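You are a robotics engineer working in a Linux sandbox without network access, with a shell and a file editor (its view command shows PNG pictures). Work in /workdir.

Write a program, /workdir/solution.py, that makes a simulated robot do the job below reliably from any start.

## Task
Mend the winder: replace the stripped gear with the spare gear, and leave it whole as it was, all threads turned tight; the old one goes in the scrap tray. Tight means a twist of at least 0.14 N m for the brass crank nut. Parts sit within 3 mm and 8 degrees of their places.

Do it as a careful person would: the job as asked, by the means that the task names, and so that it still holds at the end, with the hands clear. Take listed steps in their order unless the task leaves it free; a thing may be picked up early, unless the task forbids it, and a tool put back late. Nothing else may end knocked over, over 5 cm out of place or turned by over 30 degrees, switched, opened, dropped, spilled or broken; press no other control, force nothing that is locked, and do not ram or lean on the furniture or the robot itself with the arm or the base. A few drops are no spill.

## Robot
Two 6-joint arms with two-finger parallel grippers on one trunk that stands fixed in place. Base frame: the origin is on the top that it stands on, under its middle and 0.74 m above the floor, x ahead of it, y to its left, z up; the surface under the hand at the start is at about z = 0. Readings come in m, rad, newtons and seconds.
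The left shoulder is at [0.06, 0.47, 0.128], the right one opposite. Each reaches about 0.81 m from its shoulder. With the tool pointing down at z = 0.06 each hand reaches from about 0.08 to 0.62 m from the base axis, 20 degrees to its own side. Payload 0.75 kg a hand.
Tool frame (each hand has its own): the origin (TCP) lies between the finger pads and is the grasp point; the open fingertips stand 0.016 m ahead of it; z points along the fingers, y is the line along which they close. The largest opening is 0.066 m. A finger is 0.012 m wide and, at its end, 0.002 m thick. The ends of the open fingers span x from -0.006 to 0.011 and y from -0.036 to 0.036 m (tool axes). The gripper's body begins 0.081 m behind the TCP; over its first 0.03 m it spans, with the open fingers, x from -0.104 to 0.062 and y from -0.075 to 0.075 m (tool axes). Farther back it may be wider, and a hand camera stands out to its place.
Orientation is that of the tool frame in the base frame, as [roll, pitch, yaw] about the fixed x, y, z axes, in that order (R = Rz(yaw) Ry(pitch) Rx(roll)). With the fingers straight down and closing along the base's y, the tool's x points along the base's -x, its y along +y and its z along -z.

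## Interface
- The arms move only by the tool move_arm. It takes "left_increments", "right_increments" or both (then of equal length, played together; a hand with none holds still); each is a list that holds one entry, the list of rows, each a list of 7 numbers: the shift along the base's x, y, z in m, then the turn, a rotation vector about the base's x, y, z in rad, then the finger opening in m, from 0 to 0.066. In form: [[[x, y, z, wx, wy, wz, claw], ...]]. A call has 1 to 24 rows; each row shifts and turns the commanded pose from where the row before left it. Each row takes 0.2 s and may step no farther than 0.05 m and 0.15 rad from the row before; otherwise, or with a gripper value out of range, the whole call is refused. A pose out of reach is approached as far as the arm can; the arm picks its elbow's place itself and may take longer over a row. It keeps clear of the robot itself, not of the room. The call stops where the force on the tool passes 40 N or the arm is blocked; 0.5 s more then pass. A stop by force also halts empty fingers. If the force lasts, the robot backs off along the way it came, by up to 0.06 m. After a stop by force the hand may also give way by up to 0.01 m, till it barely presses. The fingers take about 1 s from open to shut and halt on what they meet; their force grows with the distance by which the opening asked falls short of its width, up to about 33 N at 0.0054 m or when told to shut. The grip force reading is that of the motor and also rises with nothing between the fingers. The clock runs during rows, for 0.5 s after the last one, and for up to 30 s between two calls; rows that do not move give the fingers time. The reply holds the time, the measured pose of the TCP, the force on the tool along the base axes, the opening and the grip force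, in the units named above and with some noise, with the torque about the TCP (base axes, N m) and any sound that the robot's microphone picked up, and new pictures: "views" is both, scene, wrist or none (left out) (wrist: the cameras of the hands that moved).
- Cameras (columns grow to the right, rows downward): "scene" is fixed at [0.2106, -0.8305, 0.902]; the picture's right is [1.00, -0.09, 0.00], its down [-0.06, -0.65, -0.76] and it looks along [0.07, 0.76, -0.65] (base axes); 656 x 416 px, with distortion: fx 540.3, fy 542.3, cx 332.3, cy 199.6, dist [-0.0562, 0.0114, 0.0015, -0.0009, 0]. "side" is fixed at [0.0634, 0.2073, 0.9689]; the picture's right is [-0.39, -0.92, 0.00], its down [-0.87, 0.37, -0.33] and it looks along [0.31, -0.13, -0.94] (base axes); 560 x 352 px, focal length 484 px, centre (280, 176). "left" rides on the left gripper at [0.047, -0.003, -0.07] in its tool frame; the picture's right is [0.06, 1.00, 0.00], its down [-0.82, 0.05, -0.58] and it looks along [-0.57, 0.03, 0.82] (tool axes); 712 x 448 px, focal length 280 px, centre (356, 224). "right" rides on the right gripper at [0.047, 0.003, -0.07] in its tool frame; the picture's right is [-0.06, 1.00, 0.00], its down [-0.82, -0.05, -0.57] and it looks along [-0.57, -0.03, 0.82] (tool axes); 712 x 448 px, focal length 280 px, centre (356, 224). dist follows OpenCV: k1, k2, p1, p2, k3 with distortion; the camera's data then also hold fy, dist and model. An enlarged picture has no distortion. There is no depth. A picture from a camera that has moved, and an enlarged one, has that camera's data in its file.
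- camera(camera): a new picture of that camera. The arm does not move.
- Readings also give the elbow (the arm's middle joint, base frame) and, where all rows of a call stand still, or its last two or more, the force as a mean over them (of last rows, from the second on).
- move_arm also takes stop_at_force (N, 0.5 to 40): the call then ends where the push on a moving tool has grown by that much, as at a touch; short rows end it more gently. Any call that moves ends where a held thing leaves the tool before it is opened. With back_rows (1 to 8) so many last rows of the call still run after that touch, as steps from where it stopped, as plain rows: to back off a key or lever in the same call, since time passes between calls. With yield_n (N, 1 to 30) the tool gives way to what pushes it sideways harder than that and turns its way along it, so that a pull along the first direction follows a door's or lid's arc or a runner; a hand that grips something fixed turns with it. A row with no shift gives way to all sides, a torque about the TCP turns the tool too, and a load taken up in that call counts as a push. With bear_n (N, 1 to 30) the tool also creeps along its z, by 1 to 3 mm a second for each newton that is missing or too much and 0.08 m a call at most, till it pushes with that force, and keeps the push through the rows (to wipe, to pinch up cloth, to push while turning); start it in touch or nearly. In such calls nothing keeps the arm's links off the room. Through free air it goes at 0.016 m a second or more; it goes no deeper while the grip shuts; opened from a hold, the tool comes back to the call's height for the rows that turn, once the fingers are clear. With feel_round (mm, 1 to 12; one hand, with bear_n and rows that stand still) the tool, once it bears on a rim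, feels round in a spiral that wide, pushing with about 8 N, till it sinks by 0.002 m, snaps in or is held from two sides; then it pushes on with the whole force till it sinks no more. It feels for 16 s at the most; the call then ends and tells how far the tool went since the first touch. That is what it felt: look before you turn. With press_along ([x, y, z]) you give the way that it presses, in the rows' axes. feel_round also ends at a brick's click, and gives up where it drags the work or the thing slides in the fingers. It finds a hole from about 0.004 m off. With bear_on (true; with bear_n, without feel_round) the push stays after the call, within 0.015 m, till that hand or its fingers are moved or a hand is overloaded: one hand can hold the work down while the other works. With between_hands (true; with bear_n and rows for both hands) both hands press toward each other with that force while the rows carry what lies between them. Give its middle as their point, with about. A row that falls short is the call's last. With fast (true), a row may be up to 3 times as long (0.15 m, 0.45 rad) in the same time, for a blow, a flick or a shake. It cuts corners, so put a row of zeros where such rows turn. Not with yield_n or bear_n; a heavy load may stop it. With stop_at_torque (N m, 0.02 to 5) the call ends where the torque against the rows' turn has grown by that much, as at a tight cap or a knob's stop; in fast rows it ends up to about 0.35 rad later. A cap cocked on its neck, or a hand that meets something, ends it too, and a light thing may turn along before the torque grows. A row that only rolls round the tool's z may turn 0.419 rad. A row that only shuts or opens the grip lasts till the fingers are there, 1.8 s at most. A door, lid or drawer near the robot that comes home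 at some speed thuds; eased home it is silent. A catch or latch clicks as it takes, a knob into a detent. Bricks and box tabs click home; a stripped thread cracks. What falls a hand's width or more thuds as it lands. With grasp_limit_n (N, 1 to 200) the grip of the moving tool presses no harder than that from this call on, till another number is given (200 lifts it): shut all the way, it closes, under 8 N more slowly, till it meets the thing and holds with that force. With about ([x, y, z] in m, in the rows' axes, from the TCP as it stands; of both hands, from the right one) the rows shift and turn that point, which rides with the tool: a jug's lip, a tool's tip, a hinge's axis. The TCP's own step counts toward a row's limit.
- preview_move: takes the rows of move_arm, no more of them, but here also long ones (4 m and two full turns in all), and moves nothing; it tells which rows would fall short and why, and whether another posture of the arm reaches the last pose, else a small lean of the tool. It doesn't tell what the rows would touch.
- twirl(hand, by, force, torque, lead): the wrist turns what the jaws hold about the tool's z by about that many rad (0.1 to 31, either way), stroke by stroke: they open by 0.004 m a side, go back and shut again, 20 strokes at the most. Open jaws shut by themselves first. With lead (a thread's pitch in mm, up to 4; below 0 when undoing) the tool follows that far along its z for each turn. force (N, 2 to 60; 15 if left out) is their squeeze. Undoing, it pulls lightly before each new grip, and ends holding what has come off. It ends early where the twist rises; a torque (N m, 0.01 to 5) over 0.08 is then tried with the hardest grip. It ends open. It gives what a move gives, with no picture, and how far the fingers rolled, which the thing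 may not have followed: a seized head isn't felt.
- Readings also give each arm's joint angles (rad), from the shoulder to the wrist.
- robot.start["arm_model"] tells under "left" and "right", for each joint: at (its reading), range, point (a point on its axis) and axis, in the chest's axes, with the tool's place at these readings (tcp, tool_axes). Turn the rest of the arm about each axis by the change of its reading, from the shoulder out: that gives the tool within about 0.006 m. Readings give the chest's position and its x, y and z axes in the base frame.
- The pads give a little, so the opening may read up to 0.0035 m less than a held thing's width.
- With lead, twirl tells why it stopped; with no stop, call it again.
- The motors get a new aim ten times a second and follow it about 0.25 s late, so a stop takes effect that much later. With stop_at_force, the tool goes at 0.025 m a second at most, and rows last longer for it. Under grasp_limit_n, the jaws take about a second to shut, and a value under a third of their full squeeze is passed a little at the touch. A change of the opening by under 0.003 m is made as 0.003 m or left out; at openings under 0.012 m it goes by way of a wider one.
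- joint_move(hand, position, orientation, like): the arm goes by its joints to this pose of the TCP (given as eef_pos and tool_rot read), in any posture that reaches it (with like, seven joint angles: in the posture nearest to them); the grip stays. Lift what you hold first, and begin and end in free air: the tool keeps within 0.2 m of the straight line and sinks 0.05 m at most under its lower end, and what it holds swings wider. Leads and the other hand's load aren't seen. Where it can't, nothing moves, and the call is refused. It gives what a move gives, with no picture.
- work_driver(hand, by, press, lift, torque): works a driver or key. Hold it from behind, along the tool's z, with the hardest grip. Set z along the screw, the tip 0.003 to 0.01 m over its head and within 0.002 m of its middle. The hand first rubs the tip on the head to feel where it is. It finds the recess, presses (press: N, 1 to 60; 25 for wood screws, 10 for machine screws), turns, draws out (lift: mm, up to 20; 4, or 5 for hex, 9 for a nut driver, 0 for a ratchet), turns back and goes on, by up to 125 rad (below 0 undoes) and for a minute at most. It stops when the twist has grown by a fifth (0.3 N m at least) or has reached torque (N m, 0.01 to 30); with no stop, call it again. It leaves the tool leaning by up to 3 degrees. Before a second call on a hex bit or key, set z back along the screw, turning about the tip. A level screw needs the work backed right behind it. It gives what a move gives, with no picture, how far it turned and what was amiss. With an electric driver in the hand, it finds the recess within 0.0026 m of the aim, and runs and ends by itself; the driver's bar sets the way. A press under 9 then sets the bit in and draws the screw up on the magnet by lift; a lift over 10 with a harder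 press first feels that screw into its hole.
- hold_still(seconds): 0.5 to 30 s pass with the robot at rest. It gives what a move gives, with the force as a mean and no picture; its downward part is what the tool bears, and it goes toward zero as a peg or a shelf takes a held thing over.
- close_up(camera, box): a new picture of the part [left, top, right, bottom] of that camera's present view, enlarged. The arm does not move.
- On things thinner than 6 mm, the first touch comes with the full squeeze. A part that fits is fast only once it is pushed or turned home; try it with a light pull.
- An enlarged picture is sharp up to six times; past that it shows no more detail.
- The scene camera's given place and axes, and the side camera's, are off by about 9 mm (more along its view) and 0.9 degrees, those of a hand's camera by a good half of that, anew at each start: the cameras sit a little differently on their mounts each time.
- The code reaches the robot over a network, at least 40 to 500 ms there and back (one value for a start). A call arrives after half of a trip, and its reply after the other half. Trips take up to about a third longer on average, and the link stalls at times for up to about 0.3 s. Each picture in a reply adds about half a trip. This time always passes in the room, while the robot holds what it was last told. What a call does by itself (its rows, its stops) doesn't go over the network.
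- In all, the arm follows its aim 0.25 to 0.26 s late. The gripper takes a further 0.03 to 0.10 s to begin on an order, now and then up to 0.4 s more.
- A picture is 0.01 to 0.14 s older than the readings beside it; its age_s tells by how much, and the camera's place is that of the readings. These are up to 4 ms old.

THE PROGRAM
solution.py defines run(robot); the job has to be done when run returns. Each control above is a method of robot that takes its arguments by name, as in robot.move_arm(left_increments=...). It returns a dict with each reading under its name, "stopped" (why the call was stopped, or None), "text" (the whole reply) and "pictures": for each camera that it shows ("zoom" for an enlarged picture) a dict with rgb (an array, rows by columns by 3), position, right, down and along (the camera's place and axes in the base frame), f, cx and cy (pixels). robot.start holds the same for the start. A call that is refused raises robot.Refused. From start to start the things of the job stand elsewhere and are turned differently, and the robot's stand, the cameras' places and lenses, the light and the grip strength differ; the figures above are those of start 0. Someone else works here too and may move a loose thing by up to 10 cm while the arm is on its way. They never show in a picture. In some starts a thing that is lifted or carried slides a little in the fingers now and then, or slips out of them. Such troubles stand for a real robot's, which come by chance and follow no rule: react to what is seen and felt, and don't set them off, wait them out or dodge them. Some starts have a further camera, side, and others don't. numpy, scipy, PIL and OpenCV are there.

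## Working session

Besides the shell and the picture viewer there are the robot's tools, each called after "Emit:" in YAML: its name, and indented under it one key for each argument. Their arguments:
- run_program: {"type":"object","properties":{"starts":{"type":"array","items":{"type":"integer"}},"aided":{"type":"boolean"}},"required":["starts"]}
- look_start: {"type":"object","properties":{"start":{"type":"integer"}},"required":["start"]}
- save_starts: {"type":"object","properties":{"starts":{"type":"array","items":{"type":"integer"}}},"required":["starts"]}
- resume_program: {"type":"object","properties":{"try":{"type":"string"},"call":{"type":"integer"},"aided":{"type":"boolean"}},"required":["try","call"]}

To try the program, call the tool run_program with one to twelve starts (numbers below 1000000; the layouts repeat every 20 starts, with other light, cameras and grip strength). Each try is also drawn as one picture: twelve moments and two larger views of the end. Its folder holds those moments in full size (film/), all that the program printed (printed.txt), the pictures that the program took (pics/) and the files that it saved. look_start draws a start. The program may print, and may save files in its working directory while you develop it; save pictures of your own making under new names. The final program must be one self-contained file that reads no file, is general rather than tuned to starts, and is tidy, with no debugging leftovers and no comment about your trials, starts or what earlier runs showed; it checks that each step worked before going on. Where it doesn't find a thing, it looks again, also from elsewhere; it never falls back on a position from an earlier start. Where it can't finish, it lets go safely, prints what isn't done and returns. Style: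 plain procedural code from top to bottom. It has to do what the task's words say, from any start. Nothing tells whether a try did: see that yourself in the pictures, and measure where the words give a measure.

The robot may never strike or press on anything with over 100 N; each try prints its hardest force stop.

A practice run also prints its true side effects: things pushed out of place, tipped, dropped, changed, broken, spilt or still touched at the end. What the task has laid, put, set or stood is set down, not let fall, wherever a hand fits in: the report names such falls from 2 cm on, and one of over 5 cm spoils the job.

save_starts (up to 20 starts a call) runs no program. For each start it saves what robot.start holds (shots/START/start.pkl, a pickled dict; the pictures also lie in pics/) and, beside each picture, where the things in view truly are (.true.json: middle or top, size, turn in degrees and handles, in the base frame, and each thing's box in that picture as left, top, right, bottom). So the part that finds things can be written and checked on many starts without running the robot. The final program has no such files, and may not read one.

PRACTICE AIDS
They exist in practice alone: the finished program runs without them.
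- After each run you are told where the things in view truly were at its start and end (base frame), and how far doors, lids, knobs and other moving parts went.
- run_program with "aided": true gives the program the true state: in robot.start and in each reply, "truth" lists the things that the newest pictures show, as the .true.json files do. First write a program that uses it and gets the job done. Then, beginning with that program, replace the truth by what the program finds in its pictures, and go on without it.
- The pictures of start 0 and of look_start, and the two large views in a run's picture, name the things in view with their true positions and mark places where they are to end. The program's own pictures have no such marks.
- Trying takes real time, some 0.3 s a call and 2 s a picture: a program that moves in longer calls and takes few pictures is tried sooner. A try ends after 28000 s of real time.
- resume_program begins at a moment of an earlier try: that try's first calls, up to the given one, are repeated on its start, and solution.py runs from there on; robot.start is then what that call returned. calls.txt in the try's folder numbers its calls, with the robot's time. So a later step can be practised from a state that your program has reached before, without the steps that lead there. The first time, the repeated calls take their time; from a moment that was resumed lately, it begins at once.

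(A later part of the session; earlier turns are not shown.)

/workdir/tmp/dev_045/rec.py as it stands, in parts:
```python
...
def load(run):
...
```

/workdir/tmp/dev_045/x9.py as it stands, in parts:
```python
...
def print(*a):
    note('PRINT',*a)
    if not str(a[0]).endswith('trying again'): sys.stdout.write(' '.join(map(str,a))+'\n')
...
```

Emit:
run_program:
  starts: [77,78,79,80,81,82,83,84,85,86,87,88]

```text
start 77: the program ran to its end; ended at 940 s after 591 calls; force stops 0; side effects: none; picture: runs/046_start77/film.png
truly, at the start (base frame, m): wool winder base middle [0.221, 0.084, 0.05], turned -77.0 degrees; large black gear middle [0.232, 0.035, 0.042], turned -77.0 degrees; spare gear middle [0.211, -0.119, 0.013], turned -99.0 degrees; red gear cover middle [0.224, 0.071, 0.033], turned -77.0 degrees; white winding cone middle [0.211, 0.127, 0.097], turned -77.0 degrees; red crank middle [0.236, 0.02, 0.071], turned -77.0 degrees; brass crank nut middle [0.232, 0.036, 0.076], turned -77.0 degrees; winder scrap top [0.406, -0.129, 0.004], turned -95.0 degrees; yellow spares tray middle [0.211, -0.119, 0.007], turned -99.0 degrees; scrap tray middle [0.406, -0.129, 0.013], turned -95.0 degrees; blue tray middle [0.316, 0.405, 0.007], turned -105.0 degrees; wool winder leaflet middle [0.61, 0.13, 0.133], turned -90.0 degrees; yellow corner tile middle [0.01, 0.11, 0.012], turned -91.0 degrees; red point tile middle [0.01, 0.31, 0.012], turned 131.0 degrees; yellow t-shirt middle [0.3, -0.43, 0.04], its own corners (two of the hem, then the upper outer ends) [[0.287, -0.46, 0.012], [0.296, -0.402, 0.007], [0.271, -0.344, 0.006], [0.354, -0.48, 0.006]], the middle of its top edge [0.304, -0.387, 0.051], 17% lying open
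truly, at the end (base frame, m): wool winder base middle [0.22, 0.084, 0.05], turned -77.0 degrees; large black gear middle [0.231, 0.036, 0.042], turned -78.0 degrees; spare gear middle [0.218, 0.091, 0.024], turned -147.0 degrees; red gear cover middle [0.223, 0.071, 0.033], turned -77.0 degrees; white winding cone middle [0.211, 0.127, 0.097], turned -78.0 degrees; red crank middle [0.234, 0.021, 0.071], turned -78.0 degrees; brass crank nut middle [0.231, 0.036, 0.076], turned 100.0 degrees; stripped gear middle [0.409, -0.128, 0.012], turned 55.0 degrees; winder scrap top [0.406, -0.129, 0.004], turned -95.0 degrees; yellow t-shirt middle [0.3, -0.43, 0.04], its own corners (two of the hem, then the upper outer ends) [[0.287, -0.46, 0.012], [0.296, -0.402, 0.007], [0.271, -0.344, 0.006], [0.354, -0.48, 0.006]], the middle of its top edge [0.304, -0.387, 0.051], 17% lying open; blue tray middle [0.316, 0.405, 0.007], turned -105.0 degrees; cream sewing basket middle [0.402, -0.422, 0.028], turned -90.0 degrees; pink t-shirt middle [0.503, -0.425, 0.037], its own corners (two of the hem, then the upper outer ends) [[0.459, -0.426, 0.006], [0.504, -0.439, 0.006], [0.553, -0.503, 0.006], [0.495, -0.322, 0.009]], the middle of its top edge [0.553, -0.396, 0.007], 20% lying open; red point tile middle [0.01, 0.31, 0.012], turned 131.0 degrees; yellow spares tray middle [0.211, -0.119, 0.007], turned -99.0 degrees; scrap tray middle [0.406, -0.129, 0.013], turned -95.0 degrees
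The nut has withstood a twist of 0.25 N m.
The winder is mended, and the stripped gear is in the scrap tray.

start 78: the program ran to its end; ended at 1441 s after 699 calls; force stops 0; side effects: none; picture: runs/046_start78/film.png
truly, at the start (base frame, m): wool winder base middle [0.305, 0.093, 0.05], turned -84.0 degrees; large black gear middle [0.31, 0.043, 0.042], turned -84.0 degrees; spare gear middle [0.266, -0.119, 0.013], turned -104.0 degrees; red gear cover middle [0.307, 0.079, 0.033], turned -84.0 degrees; white winding cone middle [0.301, 0.136, 0.097], turned -84.0 degrees; red crank middle [0.312, 0.027, 0.071], turned -84.0 degrees; brass crank nut middle [0.31, 0.043, 0.076], turned -84.0 degrees; winder scrap top [0.41, -0.107, 0.004], turned -84.0 degrees; scrap tray middle [0.41, -0.107, 0.013], turned -84.0 degrees; yellow spares tray middle [0.266, -0.119, 0.007], turned -104.0 degrees; wool winder leaflet middle [0.6, 0.084, 0.133], turned -92.0 degrees; blue tray middle [0.346, 0.456, 0.007], turned -91.0 degrees; yellow corner tile middle [0.01, 0.11, 0.012], turned -91.0 degrees; red point tile middle [0.01, 0.31, 0.012], turned 131.0 degrees; yellow t-shirt middle [0.3, -0.43, 0.04], its own corners (two of the hem, then the upper outer ends) [[0.287, -0.46, 0.012], [0.296, -0.402, 0.007], [0.271, -0.344, 0.006], [0.354, -0.48, 0.006]], the middle of its top edge [0.304, -0.387, 0.051], 17% lying open; cream sewing basket middle [0.402, -0.422, 0.028], turned -90.0 degrees
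truly, at the end (base frame, m): wool winder base middle [0.304, 0.093, 0.05], turned -85.0 degrees; large black gear middle [0.308, 0.043, 0.042], turned -85.0 degrees; spare gear middle [0.303, 0.101, 0.024], turned 171.0 degrees; red gear cover middle [0.305, 0.08, 0.033], turned -85.0 degrees; white winding cone middle [0.3, 0.136, 0.097], turned -84.0 degrees; red crank middle [0.309, 0.027, 0.071], turned -85.0 degrees; brass crank nut middle [0.308, 0.043, 0.076], turned -76.0 degrees; stripped gear middle [0.409, -0.106, 0.012], turned 7.0 degrees; winder scrap top [0.407, -0.107, 0.004], turned -84.0 degrees; yellow t-shirt middle [0.3, -0.43, 0.04], its own corners (two of the hem, then the upper outer ends) [[0.287, -0.46, 0.012], [0.296, -0.402, 0.007], [0.271, -0.344, 0.006], [0.354, -0.48, 0.006]], the middle of its top edge [0.304, -0.387, 0.051], 17% lying open; blue tray middle [0.346, 0.456, 0.007], turned -91.0 degrees; cream sewing basket middle [0.402, -0.422, 0.028], turned -90.0 degrees; pink t-shirt middle [0.503, -0.425, 0.037], its own corners (two of the hem, then the upper outer ends) [[0.459, -0.426, 0.006], [0.504, -0.439, 0.006], [0.553, -0.503, 0.006], [0.495, -0.322, 0.009]], the middle of its top edge [0.553, -0.396, 0.007], 20% lying open; red point tile middle [0.01, 0.31, 0.012], turned 131.0 degrees; yellow spares tray middle [0.266, -0.119, 0.007], turned -104.0 degrees
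truly, parts that move: pink mailer left inner wall turns from 90 (shut) to 0 (open) degrees: -0 at the start, -0 to -0 on the way, -0 at the end; pink mailer left outer wall turns from 90 (shut) to 0 (open) degrees: -0 at the start, -0 to -0 on the way, -0 at the end
the left arm was stopped: stopped in row 8 (left hand): the held thing left the tool; the commanded pose is now the measured one; trying again
The nut has withstood a twist of 0.30 N m.
The winder is mended, and the stripped gear is in the scrap tray.

start 79: the program ran to its end; ended at 910 s after 544 calls; force stops 0; side effects: none; picture: runs/046_start79/film.png
truly, at the start (base frame, m): wool winder base middle [0.401, -0.114, 0.05], turned -68.0 degrees; large black gear middle [0.42, -0.161, 0.042], turned -68.0 degrees; spare gear middle [0.222, -0.282, 0.013], turned -102.0 degrees; red gear cover middle [0.406, -0.127, 0.033], turned -68.0 degrees; white winding cone middle [0.384, -0.074, 0.097], turned -68.0 degrees; red crank middle [0.426, -0.175, 0.071], turned -68.0 degrees; brass crank nut middle [0.42, -0.161, 0.076], turned -68.0 degrees; winder scrap top [0.414, -0.349, 0.004], turned -94.0 degrees; scrap tray middle [0.414, -0.349, 0.013], turned -94.0 degrees; yellow t-shirt middle [0.301, -0.629, 0.04], its own corners (two of the hem, then the upper outer ends) [[0.287, -0.66, 0.012], [0.297, -0.602, 0.007], [0.271, -0.544, 0.006], [0.354, -0.68, 0.006]], the middle of its top edge [0.304, -0.587, 0.051], 17% lying open; cream sewing basket middle [0.402, -0.622, 0.028], turned -90.0 degrees; pink t-shirt middle [0.503, -0.625, 0.037], its own corners (two of the hem, then the upper outer ends) [[0.459, -0.625, 0.006], [0.504, -0.638, 0.006], [0.554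, -0.702, 0.006], [0.496, -0.522, 0.009]], the middle of its top edge [0.553, -0.596, 0.007], 20% lying open; yellow spares tray middle [0.222, -0.282, 0.007], turned -102.0 degrees; blue tray middle [0.309, 0.251, 0.007], turned -90.0 degrees
truly, at the end (base frame, m): wool winder base middle [0.401, -0.116, 0.05], turned -68.0 degrees; large black gear middle [0.42, -0.162, 0.042], turned -68.0 degrees; spare gear middle [0.398, -0.109, 0.024], turned -140.0 degrees; red gear cover middle [0.407, -0.128, 0.033], turned -68.0 degrees; white winding cone middle [0.385, -0.075, 0.097], turned -68.0 degrees; red crank middle [0.426, -0.177, 0.071], turned -68.0 degrees; brass crank nut middle [0.419, -0.162, 0.076], turned 66.0 degrees; stripped gear middle [0.416, -0.35, 0.012], turned 26.0 degrees; winder scrap top [0.415, -0.349, 0.004], turned -94.0 degrees; yellow t-shirt middle [0.301, -0.629, 0.04], its own corners (two of the hem, then the upper outer ends) [[0.287, -0.66, 0.012], [0.297, -0.602, 0.007], [0.271, -0.544, 0.006], [0.354, -0.68, 0.006]], the middle of its top edge [0.304, -0.587, 0.051], 17% lying open; yellow spares tray middle [0.222, -0.282, 0.007], turned -102.0 degrees; scrap tray middle [0.415, -0.349, 0.013], turned -94.0 degrees; blue tray middle [0.309, 0.251, 0.007], turned -90.0 degrees; cream sewing basket middle [0.402, -0.622, 0.028], turned -90.0 degrees; pink t-shirt middle [0.503, -0.625, 0.037], its own corners (two of the hem, then the upper outer ends) [[0.459, -0.625, 0.006], [0.504, -0.638, 0.006], [0.554, -0.702, 0.006], [0.496, -0.522, 0.009]], the middle of its top edge [0.553, -0.596, 0.007], 20% lying open
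The nut has withstood a twist of 0.27 N m.
The winder is mended, and the stripped gear is in the scrap tray.

start 80: the program ran to its end; ended at 1331 s after 650 calls; force stops 0; side effects: none; picture: runs/046_start80/film.png
truly, at the start (base frame, m): wool winder base middle [0.356, 0.108, 0.05], turned -68.0 degrees; large black gear middle [0.375, 0.062, 0.042], turned -68.0 degrees; spare gear middle [0.253, -0.133, 0.013], turned -105.0 degrees; red gear cover middle [0.361, 0.095, 0.033], turned -68.0 degrees; white winding cone middle [0.339, 0.149, 0.097], turned -68.0 degrees; red crank middle [0.38, 0.047, 0.071], turned -68.0 degrees; brass crank nut middle [0.375, 0.062, 0.076], turned -68.0 degrees; winder scrap top [0.424, -0.112, 0.004], turned -92.0 degrees; yellow spares tray middle [0.253, -0.133, 0.007], turned -105.0 degrees; scrap tray middle [0.424, -0.112, 0.013], turned -92.0 degrees; blue tray middle [0.33, 0.438, 0.007], turned -94.0 degrees; yellow corner tile middle [0.01, 0.11, 0.012], turned -91.0 degrees; wool winder leaflet middle [0.606, 0.211, 0.133], turned -91.0 degrees; red point tile middle [0.01, 0.31, 0.012], turned 131.0 degrees; yellow t-shirt middle [0.3, -0.429, 0.04], its own corners (two of the hem, then the upper outer ends) [[0.287, -0.46, 0.012], [0.297, -0.402, 0.007], [0.271, -0.344, 0.006], [0.354, -0.48, 0.006]], the middle of its top edge [0.304, -0.387, 0.051], 17% lying open
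truly, at the end (base frame, m): wool winder base middle [0.355, 0.108, 0.05], turned -68.0 degrees; large black gear middle [0.373, 0.062, 0.042], turned -68.0 degrees; spare gear middle [0.352, 0.115, 0.024], turned -143.0 degrees; red gear cover middle [0.359, 0.094, 0.033], turned -69.0 degrees; white winding cone middle [0.339, 0.148, 0.097], turned -67.0 degrees; red crank middle [0.379, 0.047, 0.071], turned -68.0 degrees; brass crank nut middle [0.373, 0.061, 0.076], turned 124.0 degrees; stripped gear middle [0.425, -0.112, 0.012], turned 83.0 degrees; winder scrap top [0.424, -0.112, 0.004], turned -92.0 degrees; yellow t-shirt middle [0.3, -0.429, 0.04], its own corners (two of the hem, then the upper outer ends) [[0.287, -0.46, 0.012], [0.297, -0.402, 0.007], [0.271, -0.344, 0.006], [0.354, -0.48, 0.006]], the middle of its top edge [0.304, -0.387, 0.051], 17% lying open; blue tray middle [0.33, 0.438, 0.007], turned -94.0 degrees; cream sewing basket middle [0.402, -0.422, 0.028], turned -90.0 degrees; pink t-shirt middle [0.503, -0.425, 0.037], its own corners (two of the hem, then the upper outer ends) [[0.459, -0.425, 0.006], [0.504, -0.438, 0.006], [0.554, -0.502, 0.006], [0.496, -0.322, 0.009]], the middle of its top edge [0.553, -0.396, 0.007], 20% lying open; red point tile middle [0.01, 0.31, 0.012], turned 131.0 degrees; yellow spares tray middle [0.253, -0.133, 0.007], turned -105.0 degrees
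the stripped gear is not where it was; trying again
The nut has withstood a twist of 0.26 N m.
The winder is mended, and the stripped gear is in the scrap tray.

start 81: the program ran to its end; ended at 1134 s after 646 calls; force stops 0; side effects: none; picture: runs/046_start81/film.png
truly, at the start (base frame, m): wool winder base middle [0.243, 0.13, 0.05], turned -111.0 degrees; large black gear middle [0.225, 0.083, 0.042], turned -111.0 degrees; spare gear middle [0.214, -0.132, 0.013], turned -72.0 degrees; red gear cover middle [0.238, 0.117, 0.033], turned -111.0 degrees; white winding cone middle [0.258, 0.171, 0.097], turned -111.0 degrees; red crank middle [0.22, 0.068, 0.071], turned -110.0 degrees; brass crank nut middle [0.225, 0.083, 0.076], turned -111.0 degrees; winder scrap top [0.468, -0.096, 0.004], turned -69.0 degrees; scrap tray middle [0.468, -0.096, 0.013], turned -69.0 degrees; yellow spares tray middle [0.214, -0.132, 0.007], turned -72.0 degrees; blue tray middle [0.319, 0.419, 0.007], turned -93.0 degrees; wool winder leaflet middle [0.607, 0.222, 0.133], turned -92.0 degrees; yellow t-shirt middle [0.3, -0.43, 0.04], its own corners (two of the hem, then the upper outer ends) [[0.287, -0.46, 0.012], [0.296, -0.402, 0.007], [0.271, -0.344, 0.006], [0.354, -0.48, 0.006]], the middle of its top edge [0.304, -0.387, 0.051], 17% lying open; red point tile middle [0.01, 0.31, 0.012], turned 131.0 degrees; cream sewing basket middle [0.402, -0.422, 0.028], turned -90.0 degrees; pink t-shirt middle [0.503, -0.425, 0.037], its own corners (two of the hem, then the upper outer ends) [[0.459, -0.426, 0.006], [0.504, -0.439, 0.006], [0.553, -0.503, 0.006], [0.495, -0.322, 0.009]], the middle of its top edge [0.553, -0.396, 0.007],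 20% lying open
truly, at the end (base frame, m): wool winder base middle [0.241, 0.13, 0.05], turned -111.0 degrees; large black gear middle [0.223, 0.083, 0.042], turned -111.0 degrees; spare gear middle [0.243, 0.137, 0.024], turned -63.0 degrees; red gear cover middle [0.236, 0.116, 0.033], turned -111.0 degrees; white winding cone middle [0.256, 0.17, 0.097], turned -112.0 degrees; red crank middle [0.217, 0.068, 0.071], turned -111.0 degrees; brass crank nut middle [0.223, 0.083, 0.076], turned 30.0 degrees; stripped gear middle [0.47, -0.095, 0.012], turned 53.0 degrees; winder scrap top [0.468, -0.096, 0.004], turned -69.0 degrees; yellow t-shirt middle [0.3, -0.43, 0.04], its own corners (two of the hem, then the upper outer ends) [[0.287, -0.46, 0.012], [0.296, -0.402, 0.007], [0.271, -0.344, 0.006], [0.354, -0.48, 0.006]], the middle of its top edge [0.304, -0.387, 0.051], 17% lying open; blue tray middle [0.319, 0.419, 0.007], turned -93.0 degrees; cream sewing basket middle [0.402, -0.422, 0.028], turned -90.0 degrees; pink t-shirt middle [0.503, -0.425, 0.037], its own corners (two of the hem, then the upper outer ends) [[0.459, -0.426, 0.006], [0.504, -0.439, 0.006], [0.553, -0.503, 0.006], [0.495, -0.322, 0.009]], the middle of its top edge [0.553, -0.396, 0.007], 20% lying open; red point tile middle [0.01, 0.31, 0.012], turned 131.0 degrees; yellow spares tray middle [0.214, -0.132, 0.007], turned -72.0 degrees
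the crank is not where it was; trying again
The nut has withstood a twist of 0.24 N m.
The winder is mended, and the stripped gear is in the scrap tray.

start 82: the program ran to its end; ended at 943 s after 583 calls; force stops 0; side effects: none; picture: runs/046_start82/film.png
truly, at the start (base frame, m): wool winder base middle [0.398, 0.144, 0.05], turned -87.0 degrees; large black gear middle [0.401, 0.094, 0.042], turned -87.0 degrees; spare gear middle [0.244, -0.1, 0.013], turned -88.0 degrees; red gear cover middle [0.399, 0.13, 0.033], turned -87.0 degrees; white winding cone middle [0.396, 0.188, 0.097], turned -87.0 degrees; red crank middle [0.401, 0.079, 0.071], turned -87.0 degrees; brass crank nut middle [0.401, 0.094, 0.076], turned -87.0 degrees; winder scrap top [0.419, -0.113, 0.004], turned -94.0 degrees; scrap tray middle [0.419, -0.113, 0.013], turned -94.0 degrees; yellow spares tray middle [0.244, -0.1, 0.007], turned -88.0 degrees; blue tray middle [0.336, 0.434, 0.007], turned -86.0 degrees; wool winder leaflet middle [0.61, 0.13, 0.133], turned -90.0 degrees; yellow t-shirt middle [0.3, -0.43, 0.04], its own corners (two of the hem, then the upper outer ends) [[0.287, -0.46, 0.012], [0.296, -0.402, 0.007], [0.271, -0.344, 0.006], [0.354, -0.48, 0.006]], the middle of its top edge [0.304, -0.387, 0.051], 17% lying open; cream sewing basket middle [0.402, -0.422, 0.028], turned -90.0 degrees; yellow corner tile middle [0.01, 0.11, 0.012], turned -91.0 degrees; pink t-shirt middle [0.503, -0.425, 0.037], its own corners (two of the hem, then the upper outer ends) [[0.459, -0.426, 0.006], [0.504, -0.439, 0.006], [0.553, -0.503, 0.006], [0.495, -0.322, 0.009]], the middle of its top edge [0.553, -0.396, 0.007], 20% lying open
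truly, at the end (base frame, m): wool winder base middle [0.397, 0.141, 0.05], turned -88.0 degrees; large black gear middle [0.398, 0.091, 0.042], turned -87.0 degrees; spare gear middle [0.396, 0.148, 0.024], turned -147.0 degrees; red gear cover middle [0.397, 0.127, 0.033], turned -88.0 degrees; white winding cone middle [0.396, 0.184, 0.097], turned -89.0 degrees; red crank middle [0.398, 0.075, 0.071], turned -87.0 degrees; brass crank nut middle [0.398, 0.091, 0.076], turned 132.0 degrees; stripped gear middle [0.419, -0.111, 0.012], turned 27.0 degrees; winder scrap top [0.419, -0.112, 0.004], turned -94.0 degrees; yellow t-shirt middle [0.3, -0.43, 0.04], its own corners (two of the hem, then the upper outer ends) [[0.287, -0.46, 0.012], [0.296, -0.402, 0.007], [0.271, -0.344, 0.006], [0.354, -0.48, 0.006]], the middle of its top edge [0.304, -0.387, 0.051], 17% lying open; blue tray middle [0.336, 0.434, 0.007], turned -86.0 degrees; cream sewing basket middle [0.402, -0.422, 0.028], turned -90.0 degrees; pink t-shirt middle [0.503, -0.425, 0.037], its own corners (two of the hem, then the upper outer ends) [[0.459, -0.426, 0.006], [0.504, -0.439, 0.006], [0.553, -0.503, 0.006], [0.495, -0.322, 0.009]], the middle of its top edge [0.553, -0.396, 0.007], 20% lying open; yellow spares tray middle [0.244, -0.1, 0.007], turned -88.0 degrees
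The nut has withstood a twist of 0.33 N m.
The winder is mended, and the stripped gear is in the scrap tray.

start 83: the program ran to its end; ended at 1196 s after 670 calls; force stops 5, the hardest at 40 N; side effects: none; picture: runs/046_start83/film.png
truly, at the start (base frame, m): wool winder base middle [0.332, 0.123, 0.05], turned -59.0 degrees; large black gear middle [0.357, 0.08, 0.042], turned -59.0 degrees; spare gear middle [0.254, -0.135, 0.013], turned -128.0 degrees; red gear cover middle [0.339, 0.111, 0.033], turned -59.0 degrees; white winding cone middle [0.31, 0.161, 0.097], turned -59.0 degrees; red crank middle [0.365, 0.066, 0.071], turned -59.0 degrees; brass crank nut middle [0.357, 0.08, 0.076], turned -59.0 degrees; winder scrap top [0.425, -0.094, 0.004], turned -76.0 degrees; scrap tray middle [0.425, -0.094, 0.013], turned -76.0 degrees; yellow spares tray middle [0.254, -0.135, 0.007], turned -128.0 degrees; wool winder leaflet middle [0.608, 0.159, 0.133], turned -89.0 degrees; blue tray middle [0.337, 0.455, 0.007], turned -89.0 degrees; red point tile middle [0.01, 0.31, 0.012], turned 131.0 degrees; yellow corner tile middle [0.01, 0.11, 0.012], turned -91.0 degrees; yellow t-shirt middle [0.3, -0.43, 0.04], its own corners (two of the hem, then the upper outer ends) [[0.287, -0.46, 0.012], [0.296, -0.402, 0.007], [0.271, -0.344, 0.006], [0.354, -0.48, 0.006]], the middle of its top edge [0.304, -0.387, 0.051], 17% lying open; cream sewing basket middle [0.402, -0.422, 0.028], turned -90.0 degrees
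truly, at the end (base frame, m): wool winder base middle [0.331, 0.123, 0.05], turned -60.0 degrees; large black gear middle [0.357, 0.08, 0.042], turned -59.0 degrees; spare gear middle [0.328, 0.13, 0.024], turned 113.0 degrees; red gear cover middle [0.339, 0.111, 0.033], turned -59.0 degrees; white winding cone middle [0.309, 0.161, 0.097], turned -62.0 degrees; red crank middle [0.365, 0.067, 0.071], turned -59.0 degrees; brass crank nut middle [0.357, 0.08, 0.076], turned 129.0 degrees; stripped gear middle [0.426, -0.094, 0.012], turned -44.0 degrees; winder scrap top [0.425, -0.094, 0.004], turned -76.0 degrees; yellow t-shirt middle [0.3, -0.43, 0.04], its own corners (two of the hem, then the upper outer ends) [[0.287, -0.46, 0.012], [0.296, -0.402, 0.007], [0.271, -0.344, 0.006], [0.354, -0.48, 0.006]], the middle of its top edge [0.304, -0.387, 0.051], 17% lying open; blue tray middle [0.337, 0.455, 0.007], turned -89.0 degrees; cream sewing basket middle [0.402, -0.422, 0.028], turned -90.0 degrees; pink t-shirt middle [0.503, -0.425, 0.037], its own corners (two of the hem, then the upper outer ends) [[0.459, -0.426, 0.006], [0.504, -0.439, 0.006], [0.553, -0.503, 0.006], [0.495, -0.322, 0.009]], the middle of its top edge [0.553, -0.396, 0.007], 20% lying open; red point tile middle [0.01, 0.31, 0.012], turned 131.0 degrees; yellow spares tray middle [0.254, -0.135, 0.007], turned -128.0 degrees
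the left arm was stopped: stopped in row 4 (left hand): the force on the tool passed its limit at 40 N (the readings are from after the stop); the commanded pose is now the measured one; trying again
the left arm was stopped: stopped in row 4 (left hand): the force on the tool passed its limit at 40 N (the readings are from after the stop); the commanded pose is now the measured one; trying again
the left arm was stopped: stopped in row 4 (left hand): the force on the tool passed its limit at 40 N (the readings are from after the stop); the commanded pose is now the measured one; trying again
the left arm was stopped: stopped in row 3 (left hand): the force on the tool passed its limit at 40 N (the readings are from after the stop); the commanded pose is now the measured one; trying again
the left arm was stopped: stopped in row 4 (left hand): the force on the tool passed its limit at 40 N (the readings are from after the stop); the commanded pose is now the measured one; trying again
something is in the way of the left hand; trying again
The nut has withstood a twist of 0.30 N m.
The winder is mended, and the stripped gear is in the scrap tray.

start 84: the program ran to its end; ended at 1059 s after 595 calls; force stops 0; side effects: none; picture: runs/046_start84/film.png
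truly, at the start (base frame, m): wool winder base middle [0.381, 0.09, 0.05], turned -102.0 degrees; large black gear middle [0.371, 0.041, 0.042], turned -102.0 degrees; spare gear middle [0.209, -0.1, 0.013], turned -65.0 degrees; red gear cover middle [0.378, 0.077, 0.033], turned -102.0 degrees; white winding cone middle [0.391, 0.133, 0.097], turned -102.0 degrees; red crank middle [0.368, 0.026, 0.071], turned -102.0 degrees; brass crank nut middle [0.371, 0.041, 0.076], turned -102.0 degrees; winder scrap top [0.43, -0.132, 0.004], turned -89.0 degrees; scrap tray middle [0.43, -0.132, 0.013], turned -89.0 degrees; yellow spares tray middle [0.209, -0.1, 0.007], turned -65.0 degrees; blue tray middle [0.337, 0.365, 0.007], turned -90.0 degrees; wool winder leaflet middle [0.601, 0.078, 0.133], turned -89.0 degrees; yellow t-shirt middle [0.3, -0.43, 0.04], its own corners (two of the hem, then the upper outer ends) [[0.287, -0.46, 0.012], [0.296, -0.402, 0.007], [0.271, -0.344, 0.006], [0.354, -0.48, 0.006]], the middle of its top edge [0.304, -0.387, 0.051], 17% lying open; cream sewing basket middle [0.402, -0.422, 0.028], turned -90.0 degrees; pink t-shirt middle [0.503, -0.425, 0.037], its own corners (two of the hem, then the upper outer ends) [[0.459, -0.426, 0.006], [0.504, -0.439, 0.006], [0.553, -0.503, 0.006], [0.495, -0.322, 0.009]], the middle of its top edge [0.553, -0.396, 0.007], 20% lying open; yellow corner tile middle [0.01, 0.11, 0.012], turned -91.0 degrees
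truly, at the end (base frame, m): wool winder base middle [0.38, 0.089, 0.05], turned -103.0 degrees; large black gear middle [0.369, 0.041, 0.042], turned -103.0 degrees; spare gear middle [0.382, 0.096, 0.024], turned -107.0 degrees; red gear cover middle [0.377, 0.075, 0.033], turned -103.0 degrees; white winding cone middle [0.389, 0.131, 0.097], turned -103.0 degrees; red crank middle [0.365, 0.025, 0.071], turned -103.0 degrees; brass crank nut middle [0.369, 0.04, 0.076], turned -34.0 degrees; stripped gear middle [0.43, -0.132, 0.012], turned -88.0 degrees; winder scrap top [0.43, -0.132, 0.004], turned -89.0 degrees; yellow t-shirt middle [0.3, -0.43, 0.04], its own corners (two of the hem, then the upper outer ends) [[0.287, -0.46, 0.012], [0.296, -0.402, 0.007], [0.271, -0.344, 0.006], [0.354, -0.48, 0.006]], the middle of its top edge [0.304, -0.387, 0.051], 17% lying open; blue tray middle [0.337, 0.365, 0.007], turned -90.0 degrees; cream sewing basket middle [0.402, -0.422, 0.028], turned -90.0 degrees; pink t-shirt middle [0.503, -0.425, 0.037], its own corners (two of the hem, then the upper outer ends) [[0.459, -0.426, 0.006], [0.504, -0.439, 0.006], [0.553, -0.503, 0.006], [0.495, -0.322, 0.009]], the middle of its top edge [0.553, -0.396, 0.007], 20% lying open; red point tile middle [0.01, 0.31, 0.012], turned 131.0 degrees; yellow spares tray middle [0.209, -0.1, 0.007], turned -65.0 degrees; scrap tray middle [0.43, -0.132, 0.013], turned -89.0 degrees
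The nut has withstood a twist of 0.27 N m.
The winder is mended, and the stripped gear is in the scrap tray.

start 85: the program ran to its end; ended at 1035 s after 601 calls; force stops 0; side effects: none; picture: runs/046_start85/film.png
truly, at the start (base frame, m): wool winder base middle [0.192, 0.092, 0.05], turned -100.0 degrees; large black gear middle [0.183, 0.042, 0.042], turned -100.0 degrees; spare gear middle [0.213, -0.122, 0.013], turned -90.0 degrees; red gear cover middle [0.189, 0.078, 0.033], turned -100.0 degrees; white winding cone middle [0.199, 0.135, 0.097], turned -100.0 degrees; red crank middle [0.18, 0.027, 0.071], turned -100.0 degrees; brass crank nut middle [0.183, 0.042, 0.076], turned -100.0 degrees; winder scrap top [0.412, -0.123, 0.004], turned -81.0 degrees; scrap tray middle [0.412, -0.123, 0.013], turned -81.0 degrees; yellow spares tray middle [0.213, -0.122, 0.007], turned -90.0 degrees; blue tray middle [0.322, 0.426, 0.007], turned -94.0 degrees; wool winder leaflet middle [0.606, 0.118, 0.133], turned -90.0 degrees; red point tile middle [0.01, 0.31, 0.012], turned 131.0 degrees; yellow t-shirt middle [0.3, -0.43, 0.04], its own corners (two of the hem, then the upper outer ends) [[0.287, -0.46, 0.012], [0.296, -0.402, 0.007], [0.271, -0.344, 0.006], [0.354, -0.48, 0.006]], the middle of its top edge [0.304, -0.387, 0.051], 17% lying open; cream sewing basket middle [0.402, -0.422, 0.028], turned -90.0 degrees; yellow corner tile middle [0.01, 0.11, 0.012], turned -91.0 degrees
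truly, at the end (base frame, m): wool winder base middle [0.191, 0.092, 0.05], turned -100.0 degrees; large black gear middle [0.182, 0.043, 0.042], turned -100.0 degrees; spare gear middle [0.192, 0.099, 0.024], turned 170.0 degrees; red gear cover middle [0.188, 0.078, 0.033], turned -100.0 degrees; white winding cone middle [0.199, 0.135, 0.097], turned -99.0 degrees; red crank middle [0.179, 0.027, 0.071], turned -100.0 degrees; brass crank nut middle [0.182, 0.043, 0.076], turned -114.0 degrees; stripped gear middle [0.412, -0.124, 0.012], turned 40.0 degrees; winder scrap top [0.412, -0.123, 0.004], turned -81.0 degrees; yellow t-shirt middle [0.3, -0.43, 0.04], its own corners (two of the hem, then the upper outer ends) [[0.287, -0.46, 0.012], [0.296, -0.402, 0.007], [0.271, -0.344, 0.006], [0.354, -0.48, 0.006]], the middle of its top edge [0.304, -0.387, 0.051], 17% lying open; blue tray middle [0.322, 0.426, 0.007], turned -94.0 degrees; cream sewing basket middle [0.402, -0.422, 0.028], turned -90.0 degrees; pink t-shirt middle [0.503, -0.425, 0.037], its own corners (two of the hem, then the upper outer ends) [[0.459, -0.426, 0.006], [0.504, -0.439, 0.006], [0.553, -0.503, 0.006], [0.495, -0.322, 0.009]], the middle of its top edge [0.553, -0.396, 0.007], 20% lying open; red point tile middle [0.01, 0.31, 0.012], turned 131.0 degrees; yellow spares tray middle [0.213, -0.122, 0.007], turned -90.0 degrees; scrap tray middle [0.412, -0.123, 0.013], turned -81.0 degrees
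The nut has withstood a twist of 0.26 N m.
The winder is mended, and the stripped gear is in the scrap tray.

start 86: the program ran to its end; ended at 1124 s after 604 calls; force stops 0; side effects: none; picture: runs/046_start86/film.png
truly, at the start (base frame, m): wool winder base middle [0.37, 0.087, 0.05], turned -131.0 degrees; large black gear middle [0.337, 0.05, 0.042], turned -131.0 degrees; spare gear middle [0.239, -0.129, 0.013], turned -72.0 degrees; red gear cover middle [0.36, 0.077, 0.033], turned -131.0 degrees; white winding cone middle [0.399, 0.12, 0.097], turned -131.0 degrees; red crank middle [0.326, 0.038, 0.071], turned -131.0 degrees; brass crank nut middle [0.337, 0.05, 0.076], turned -131.0 degrees; winder scrap top [0.425, -0.115, 0.004], turned -99.0 degrees; scrap tray middle [0.425, -0.115, 0.013], turned -99.0 degrees; yellow spares tray middle [0.239, -0.129, 0.007], turned -72.0 degrees; blue tray middle [0.326, 0.433, 0.007], turned -104.0 degrees; wool winder leaflet middle [0.61, 0.13, 0.133], turned -90.0 degrees; red point tile middle [0.01, 0.31, 0.012], turned 131.0 degrees; yellow t-shirt middle [0.3, -0.43, 0.04], its own corners (two of the hem, then the upper outer ends) [[0.287, -0.46, 0.012], [0.296, -0.402, 0.007], [0.271, -0.344, 0.006], [0.354, -0.48, 0.006]], the middle of its top edge [0.304, -0.387, 0.051], 17% lying open; yellow corner tile middle [0.01, 0.11, 0.012], turned -91.0 degrees; cream sewing basket middle [0.402, -0.422, 0.028], turned -90.0 degrees
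truly, at the end (base frame, m): wool winder base middle [0.368, 0.088, 0.05], turned -132.0 degrees; large black gear middle [0.335, 0.05, 0.042], turned -131.0 degrees; spare gear middle [0.373, 0.093, 0.024], turned 156.0 degrees; red gear cover middle [0.36, 0.077, 0.033], turned -132.0 degrees; white winding cone middle [0.398, 0.12, 0.097], turned -131.0 degrees; red crank middle [0.325, 0.038, 0.071], turned -131.0 degrees; brass crank nut middle [0.335, 0.05, 0.076], turned 136.0 degrees; stripped gear middle [0.425, -0.116, 0.012], turned 21.0 degrees; winder scrap top [0.425, -0.115, 0.004], turned -99.0 degrees; yellow t-shirt middle [0.3, -0.43, 0.04], its own corners (two of the hem, then the upper outer ends) [[0.287, -0.46, 0.012], [0.296, -0.402, 0.007], [0.271, -0.344, 0.006], [0.354, -0.48, 0.006]], the middle of its top edge [0.304, -0.387, 0.051], 17% lying open; blue tray middle [0.326, 0.433, 0.007], turned -104.0 degrees; cream sewing basket middle [0.402, -0.422, 0.028], turned -90.0 degrees; pink t-shirt middle [0.503, -0.425, 0.037], its own corners (two of the hem, then the upper outer ends) [[0.459, -0.426, 0.006], [0.504, -0.439, 0.006], [0.553, -0.503, 0.006], [0.495, -0.322, 0.009]], the middle of its top edge [0.553, -0.396, 0.007], 20% lying open; red point tile middle [0.01, 0.31, 0.012], turned 131.0 degrees; yellow spares tray middle [0.239, -0.129, 0.007], turned -72.0 degrees
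the nut is not where it was; trying again
The nut has withstood a twist of 0.24 N m.
The winder is mended, and the stripped gear is in the scrap tray.

start 87: the program ran to its end; ended at 994 s after 545 calls; force stops 0; side effects: none; picture: runs/046_start87/film.png
truly, at the start (base frame, m): wool winder base middle [0.214, -0.082, 0.05], turned -135.0 degrees; spare gear middle [0.237, -0.295, 0.013], turned -98.0 degrees; red gear cover middle [0.204, -0.092, 0.033], turned -135.0 degrees; white winding cone middle [0.245, -0.051, 0.097], turned -135.0 degrees; red crank middle [0.167, -0.128, 0.071], turned -135.0 degrees; brass crank nut middle [0.178, -0.117, 0.076], turned -135.0 degrees; winder scrap top [0.423, -0.324, 0.004], turned -86.0 degrees; scrap tray middle [0.423, -0.324, 0.013], turned -86.0 degrees; yellow spares tray middle [0.237, -0.295, 0.007], turned -98.0 degrees; yellow t-shirt middle [0.3, -0.63, 0.04], its own corners (two of the hem, then the upper outer ends) [[0.287, -0.66, 0.012], [0.296, -0.602, 0.007], [0.271, -0.544, 0.006], [0.354, -0.68, 0.006]], the middle of its top edge [0.304, -0.587, 0.051], 17% lying open; cream sewing basket middle [0.402, -0.622, 0.028], turned -90.0 degrees; pink t-shirt middle [0.503, -0.625, 0.037], its own corners (two of the hem, then the upper outer ends) [[0.459, -0.626, 0.006], [0.504, -0.639, 0.006], [0.553, -0.703, 0.006], [0.495, -0.522, 0.009]], the middle of its top edge [0.553, -0.596, 0.007], 20% lying open; blue tray middle [0.309, 0.256, 0.007], turned -105.0 degrees
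truly, at the end (base frame, m): wool winder base middle [0.213, -0.083, 0.05], turned -135.0 degrees; large black gear middle [0.177, -0.118, 0.042], turned -136.0 degrees; spare gear middle [0.218, -0.077, 0.024], turned 97.0 degrees; red gear cover middle [0.202, -0.092, 0.033], turned -135.0 degrees; white winding cone middle [0.243, -0.052, 0.097], turned -135.0 degrees; red crank middle [0.166, -0.128, 0.071], turned -136.0 degrees; brass crank nut middle [0.177, -0.118, 0.076], turned -180.0 degrees; stripped gear middle [0.425, -0.324, 0.012], turned -145.0 degrees; winder scrap top [0.423, -0.324, 0.004], turned -85.0 degrees; yellow t-shirt middle [0.3, -0.63, 0.04], its own corners (two of the hem, then the upper outer ends) [[0.287, -0.66, 0.012], [0.296, -0.602, 0.007], [0.271, -0.544, 0.006], [0.354, -0.68, 0.006]], the middle of its top edge [0.304, -0.587, 0.051], 17% lying open; yellow spares tray middle [0.237, -0.295, 0.007], turned -98.0 degrees; scrap tray middle [0.423, -0.324, 0.013], turned -85.0 degrees; blue tray middle [0.309, 0.256, 0.007], turned -105.0 degrees; cream sewing basket middle [0.402, -0.622, 0.028], turned -90.0 degrees; pink t-shirt middle [0.503, -0.625, 0.037], its own corners (two of the hem, then the upper outer ends) [[0.459, -0.626, 0.006], [0.504, -0.639, 0.006], [0.553, -0.703, 0.006], [0.495, -0.522, 0.009]], the middle of its top edge [0.553, -0.596, 0.007], 20% lying open
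The nut has withstood a twist of 0.29 N m.
The winder is mended, and the stripped gear is in the scrap tray.

start 88: the program ran to its end; ended at 1154 s after 702 calls; force stops 0; side effects: none; picture: runs/046_start88/film.png
truly, at the start (base frame, m): wool winder base middle [0.229, 0.139, 0.05], turned -114.0 degrees; large black gear middle [0.208, 0.093, 0.042], turned -114.0 degrees; spare gear middle [0.235, -0.072, 0.013], turned -100.0 degrees; red gear cover middle [0.223, 0.126, 0.033], turned -114.0 degrees; white winding cone middle [0.247, 0.179, 0.097], turned -114.0 degrees; red crank middle [0.202, 0.079, 0.071], turned -114.0 degrees; brass crank nut middle [0.208, 0.093, 0.076], turned -114.0 degrees; winder scrap top [0.417, -0.106, 0.004], turned -119.0 degrees; yellow spares tray middle [0.235, -0.072, 0.007], turned -100.0 degrees; scrap tray middle [0.417, -0.106, 0.013], turned -119.0 degrees; blue tray middle [0.344, 0.404, 0.007], turned -89.0 degrees; wool winder leaflet middle [0.61, 0.13, 0.133], turned -90.0 degrees; yellow corner tile middle [0.01, 0.11, 0.012], turned -91.0 degrees; red point tile middle [0.01, 0.31, 0.012], turned 131.0 degrees
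truly, at the end (base frame, m): wool winder base middle [0.229, 0.137, 0.05], turned -113.0 degrees; large black gear middle [0.21, 0.09, 0.042], turned -112.0 degrees; spare gear middle [0.233, 0.144, 0.024], turned -154.0 degrees; red gear cover middle [0.224, 0.123, 0.033], turned -113.0 degrees; white winding cone middle [0.247, 0.176, 0.097], turned -114.0 degrees; red crank middle [0.204, 0.076, 0.071], turned -113.0 degrees; brass crank nut middle [0.209, 0.091, 0.076], turned -119.0 degrees; stripped gear middle [0.415, -0.107, 0.012], turned 1.0 degrees; winder scrap top [0.417, -0.106, 0.004], turned -119.0 degrees; yellow t-shirt middle [0.3, -0.43, 0.04], its own corners (two of the hem, then the upper outer ends) [[0.287, -0.46, 0.012], [0.296, -0.402, 0.007], [0.271, -0.344, 0.006], [0.354, -0.48, 0.006]], the middle of its top edge [0.304, -0.387, 0.051], 17% lying open; blue tray middle [0.344, 0.404, 0.007], turned -89.0 degrees; cream sewing basket middle [0.402, -0.422, 0.028], turned -90.0 degrees; pink t-shirt middle [0.503, -0.425, 0.037], its own corners (two of the hem, then the upper outer ends) [[0.459, -0.426, 0.006], [0.504, -0.439, 0.006], [0.553, -0.503, 0.006], [0.495, -0.322, 0.009]], the middle of its top edge [0.553, -0.396, 0.007], 20% lying open; red point tile middle [0.01, 0.31, 0.012], turned 131.0 degrees
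something is in the way of the left hand; trying again
the cover is not where it was; trying again
The nut has withstood a twist of 0.28 N m.
The winder is mended, and the stripped gear is in the scrap tray.
```

```bash
cd /workdir; cmp solution.py tmp/final_046.py && echo same; ls runs/046_start83; grep -n -i "stop" runs/046_start83/calls.txt | cut -c1-200 | head -20; head -5 runs/046_start83/calls.txt | cut -c1-250; cat dev/an47.py; cat tmp/pm.py
```

```text
same
calls.txt
film
film.png
pics
printed.txt
solution.py
1 3.3 s move_arm
2 5.1 s move_arm
3 6.2 s move_arm
4 9.9 s move_arm
5 11.5 s move_arm
"""rebuild views from a final-build run's pictures"""
from an33 import *; import json,p6_handle,sys,time
from PIL import Image
def pic(run,n,name='*'):
    f=glob.glob(f'/workdir/runs/{run}/pics/{n:03d}_{name}.png')[0]; p=json.load(open(f[:-3]+'json')); p['rgb']=np.array(Image.open(f).convert('RGB')); return p
class Replay:
    def __init__(s,run,hand,ns,phase=(0.021,0.020)):
        s.run=run; s.phase=np.array(phase); side=1 if hand=='left' else -1
        right=np.array([0.06*side,1,0]); along=np.array([-0.57,0.03*side,0.82]); R=np.column_stack([right,np.cross(along,right),along]); u,_,vt=np.linalg.svd(R)
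        mount=pose(u@vt,[0.047,-0.003*side,-0.07])
        s.grip,share=fit_grip([make_view(pic(run,n),np.eye(4),0.066) for n in ns],inv(mount)@TIP); print('fingers',share)
        s.fix=np.eye(4)
    def view(s,n,opening=0.066):
        p=pic(s.run,n); v=make_view(p,given_pose(p)@s.fix,opening,s.grip); f=grid_pose(v,s.phase); v.given=given_pose(p)
        if f is not None: v.T,v.exact=f[0],True
        print(n,v.exact,mm(gap(v.T,v.given)))
        return v
    def zoom(s,v,n):
        p=pic(s.run,n); return make_view(p,v.T@inv(v.given)@given_pose(p),v.opening,v.grip)
    def close(s,ns):
        out=[]
        for n in ns: v=s.view(n); out+=[v,s.zoom(v,n+1)]
        return out
def bare_shop():
    shop=make_things(); shop.items = [shop.base, shop.large, shop.pinion, shop.old, shop.spare, shop.cover, shop.cone, shop.crank, shop.nut]
    for item in shop.items[1:]: item.T = item.seat.copy()
    shop.nut.T, shop.spare.T = raised(shop.nut.seat, -THREAD), upright(z=TRAY_FLOOR)
    shop.obstacles, shop.ground = np.zeros((2,) + BENCH.shape[:2]); shop.reserved={}
    return shop
if __name__=='__main__':
    r=Replay("043_start75","right",[21,24,27,29,32],(0.030,0.030)); vs=[r.view(n) for n in (21,24,27,29,32)]
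    shop=bare_shop(); winder=[i for i in shop.items if i is not shop.spare]
    print(find_shape(vs,winder,[],(0.3,0),0.5),mm(shop.base.T))
    v=r.view(244,0.028); g=[shop.base,shop.large,shop.pinion,shop.old,shop.cover]
    print(fit_shape([v],g,[],RESTING),mm(shop.base.T))
    around=[r.view(n) for n in (258,260,263)]
    b=shop.base.T.copy(); print(fit_shape(around,g,[],RESTING,0.012),mm(shop.base.T))
    sets=[r.close(ns) for ns in ((265,268,272),(276,279,282),(335,338,341))]
    pickle.dump((vs,v,around,sets,b,shop.base.T),open('../tmp/r75.pkl','wb'))
import sys,cv2,json,glob,numpy as np
run,cols,scale=sys.argv[1],int(sys.argv[2]),float(sys.argv[3]); ims=[]
for n in sys.argv[4:]:
    f=glob.glob(f'/workdir/runs/{run}/pics/{int(n):03d}_*.png')[0]; im=cv2.resize(cv2.imread(f),(712,448)); j=json.load(open(f[:-3]+'json'))
    im=cv2.resize(im,None,fx=scale,fy=scale,interpolation=cv2.INTER_AREA)
    cv2.putText(im,f.split('/')[-1][:-4]+' '+' '.join(f'{x:.2f}' for x in j['position']),(2,12),0,0.45,(255,0,255),1); ims.append(im)
while len(ims)%cols: ims.append(0*ims[0])
cv2.imwrite('/workdir/tmp/m1.png',np.vstack([np.hstack(ims[i:i+cols]) for i in range(0,len(ims),cols)]))
```

View /workdir/runs/046_start83/film.png

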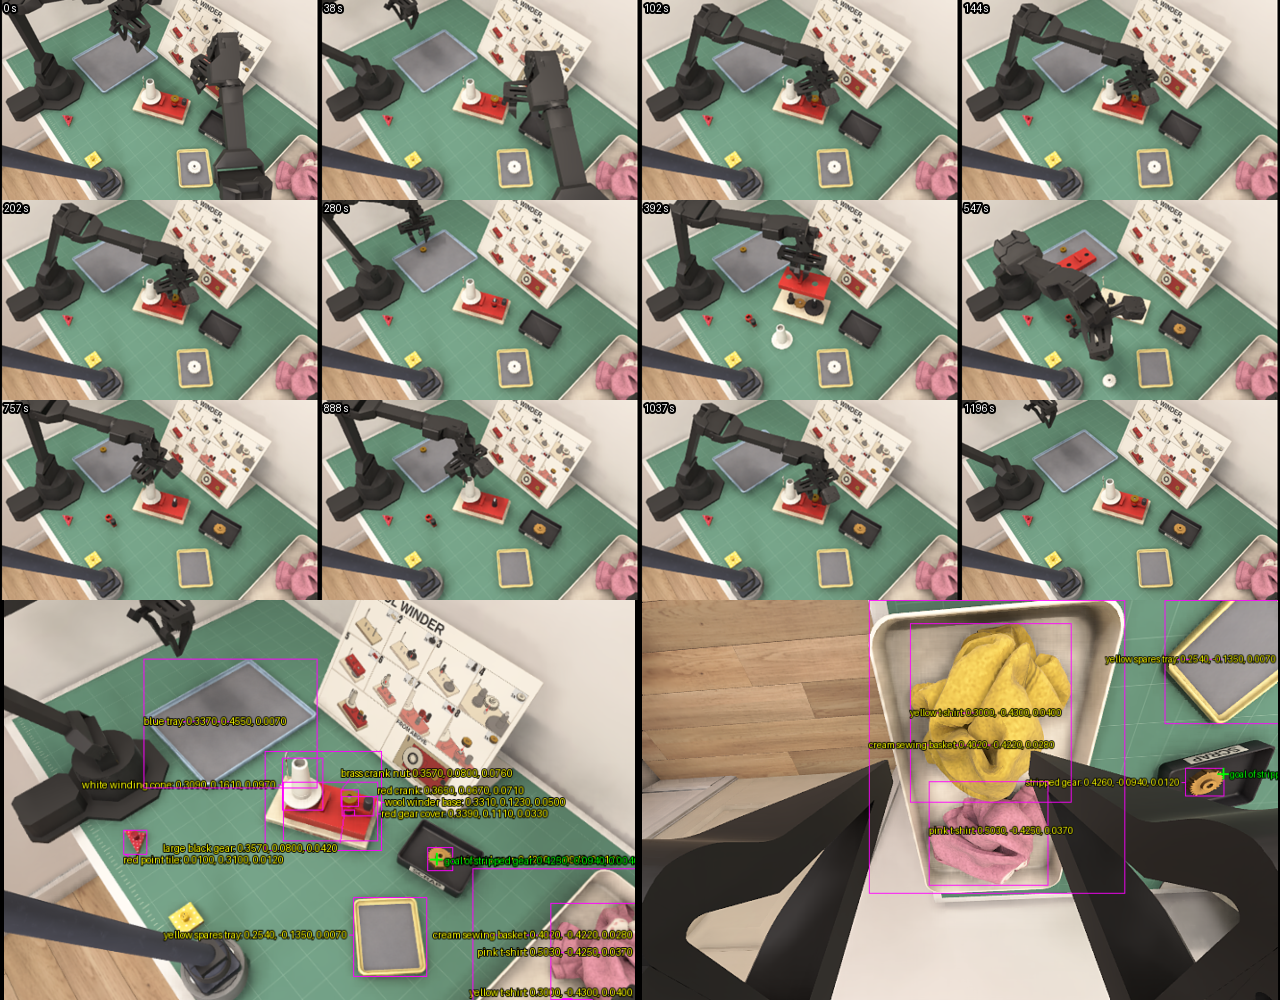

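```bash
cd /workdir; awk '$2>690 && $2<930' runs/046_start83/calls.txt | awk '{printf "%s:%s%s ", $1,$2,($4=="close_up"?"Z":"")}'; echo; python3 - <<'EOF'
import glob,json,numpy as np
for f in sorted(glob.glob('/workdir/runs/046_start83/pics/*.json')):
    n=int(f.split('/')[-1][:3])
    if 395<n<545 and 'zoom' not in f:
        j=json.load(open(f)); print(f.split('/')[-1],np.round(np.array(j['position'])*1e3,1),np.round(j['along'],2),[k for k in j if k not in('position','right','down','along','f','cx','cy')][:0])
EOF
```

```text
385:691.2 386:692.7 387:693.6 388:693.9Z 389:696.8 390:698.7 391:701.0 392:702.6 393:703.5 394:703.7Z 395:712.6 396:714.0 397:715.9 398:719.4 399:721.6 400:722.7 401:724.1 402:725.6 403:726.5 404:726.7Z 405:735.2 406:737.0 407:740.5 408:742.7 409:743.8 410:745.3 411:746.9 412:747.8 413:748.0Z 414:756.6 415:758.1 416:759.6 417:761.4 418:764.9 419:767.2 420:768.4 421:770.2 422:771.9 423:772.7 424:773.0Z 425:781.5 426:782.9 427:784.4 428:786.9 429:788.8 430:790.5 431:791.3 432:791.6Z 433:799.4 434:800.9 435:802.2 436:804.7 437:806.4 438:808.0 439:808.9 440:809.1Z 441:817.1 442:818.5 443:821.0 444:822.5 445:824.1 446:825.0 447:825.2Z 448:833.0 449:834.5 450:835.7 451:838.2 452:839.8 453:841.4 454:842.3 455:842.5Z 456:850.3 457:851.8 458:853.1 459:855.7 460:857.2 461:858.9 462:859.7 463:860.0Z 464:867.7 465:869.1 466:870.6 467:873.0 468:874.5 469:876.0 470:876.8 471:877.0Z 472:884.7 473:886.1 474:887.6 475:889.0 476:890.5 477:891.9 478:893.4 479:894.8 480:896.7 481:898.5 482:902.0 483:903.8 484:905.7 485:906.5 486:906.8Z 487:912.7 488:915.1 489:916.0 490:916.2Z 491:919.9 492:921.9 493:922.8 494:923.5Z 495:926.1 496:929.0 
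398_left.json [332.4 470.3 110.9] [ 0.04 -0.6  -0.8 ] []
403_left.json [355.7   8.4 216.3] [ 0.43  0.32 -0.85] []
408_left.json [298.8 102.7 183.2] [ 0.42  0.32 -0.85] []
417_left.json [300.3 101.4 127.4] [ 0.42  0.32 -0.85] []
420_left.json [298.9 102.4 171.2] [ 0.43  0.32 -0.85] []
424_left.json [285.7 193.  189.7] [ 0.37 -0.42 -0.83] []
428_left.json [164.1 107.5 197.4] [ 0.29 -0.46 -0.84] []
433_left.json [162.1 106.3 152.5] [ 0.29 -0.47 -0.83] []
439_left.json [306.6 211.5 236.8] [ 0.01 -0.58 -0.81] []
450_left.json [306.8 210.8 237.5] [ 0.02 -0.59 -0.81] []
459_left.json [306.3 211.7 236.2] [ 0.02 -0.58 -0.81] []
471_left.json [306.9 212.  236.4] [ 0.02 -0.58 -0.81] []
479_left.json [306.5 211.9 236.1] [ 0.02 -0.58 -0.81] []
488_left.json [305.9 210.6 236.6] [ 0.02 -0.58 -0.81] []
495_left.json [306.1 211.2 236.5] [ 0.02 -0.58 -0.81] []
503_left.json [305.7 210.5 238.5] [ 0.02 -0.58 -0.81] []
512_left.json [308.  210.7 236.2] [ 0.02 -0.58 -0.81] []
520_left.json [306.2 210.5 233.2] [ 0.01 -0.58 -0.82] []
536_left.json [305.3 210.8 215.4] [ 0.04 -0.63 -0.78] []
540_left.json [305.1 211.7 253.1] [ 0.02 -0.62 -0.79] []
544_left.json [332.6 112.9 189.9] [ 0.34 -0.44 -0.83] []
```

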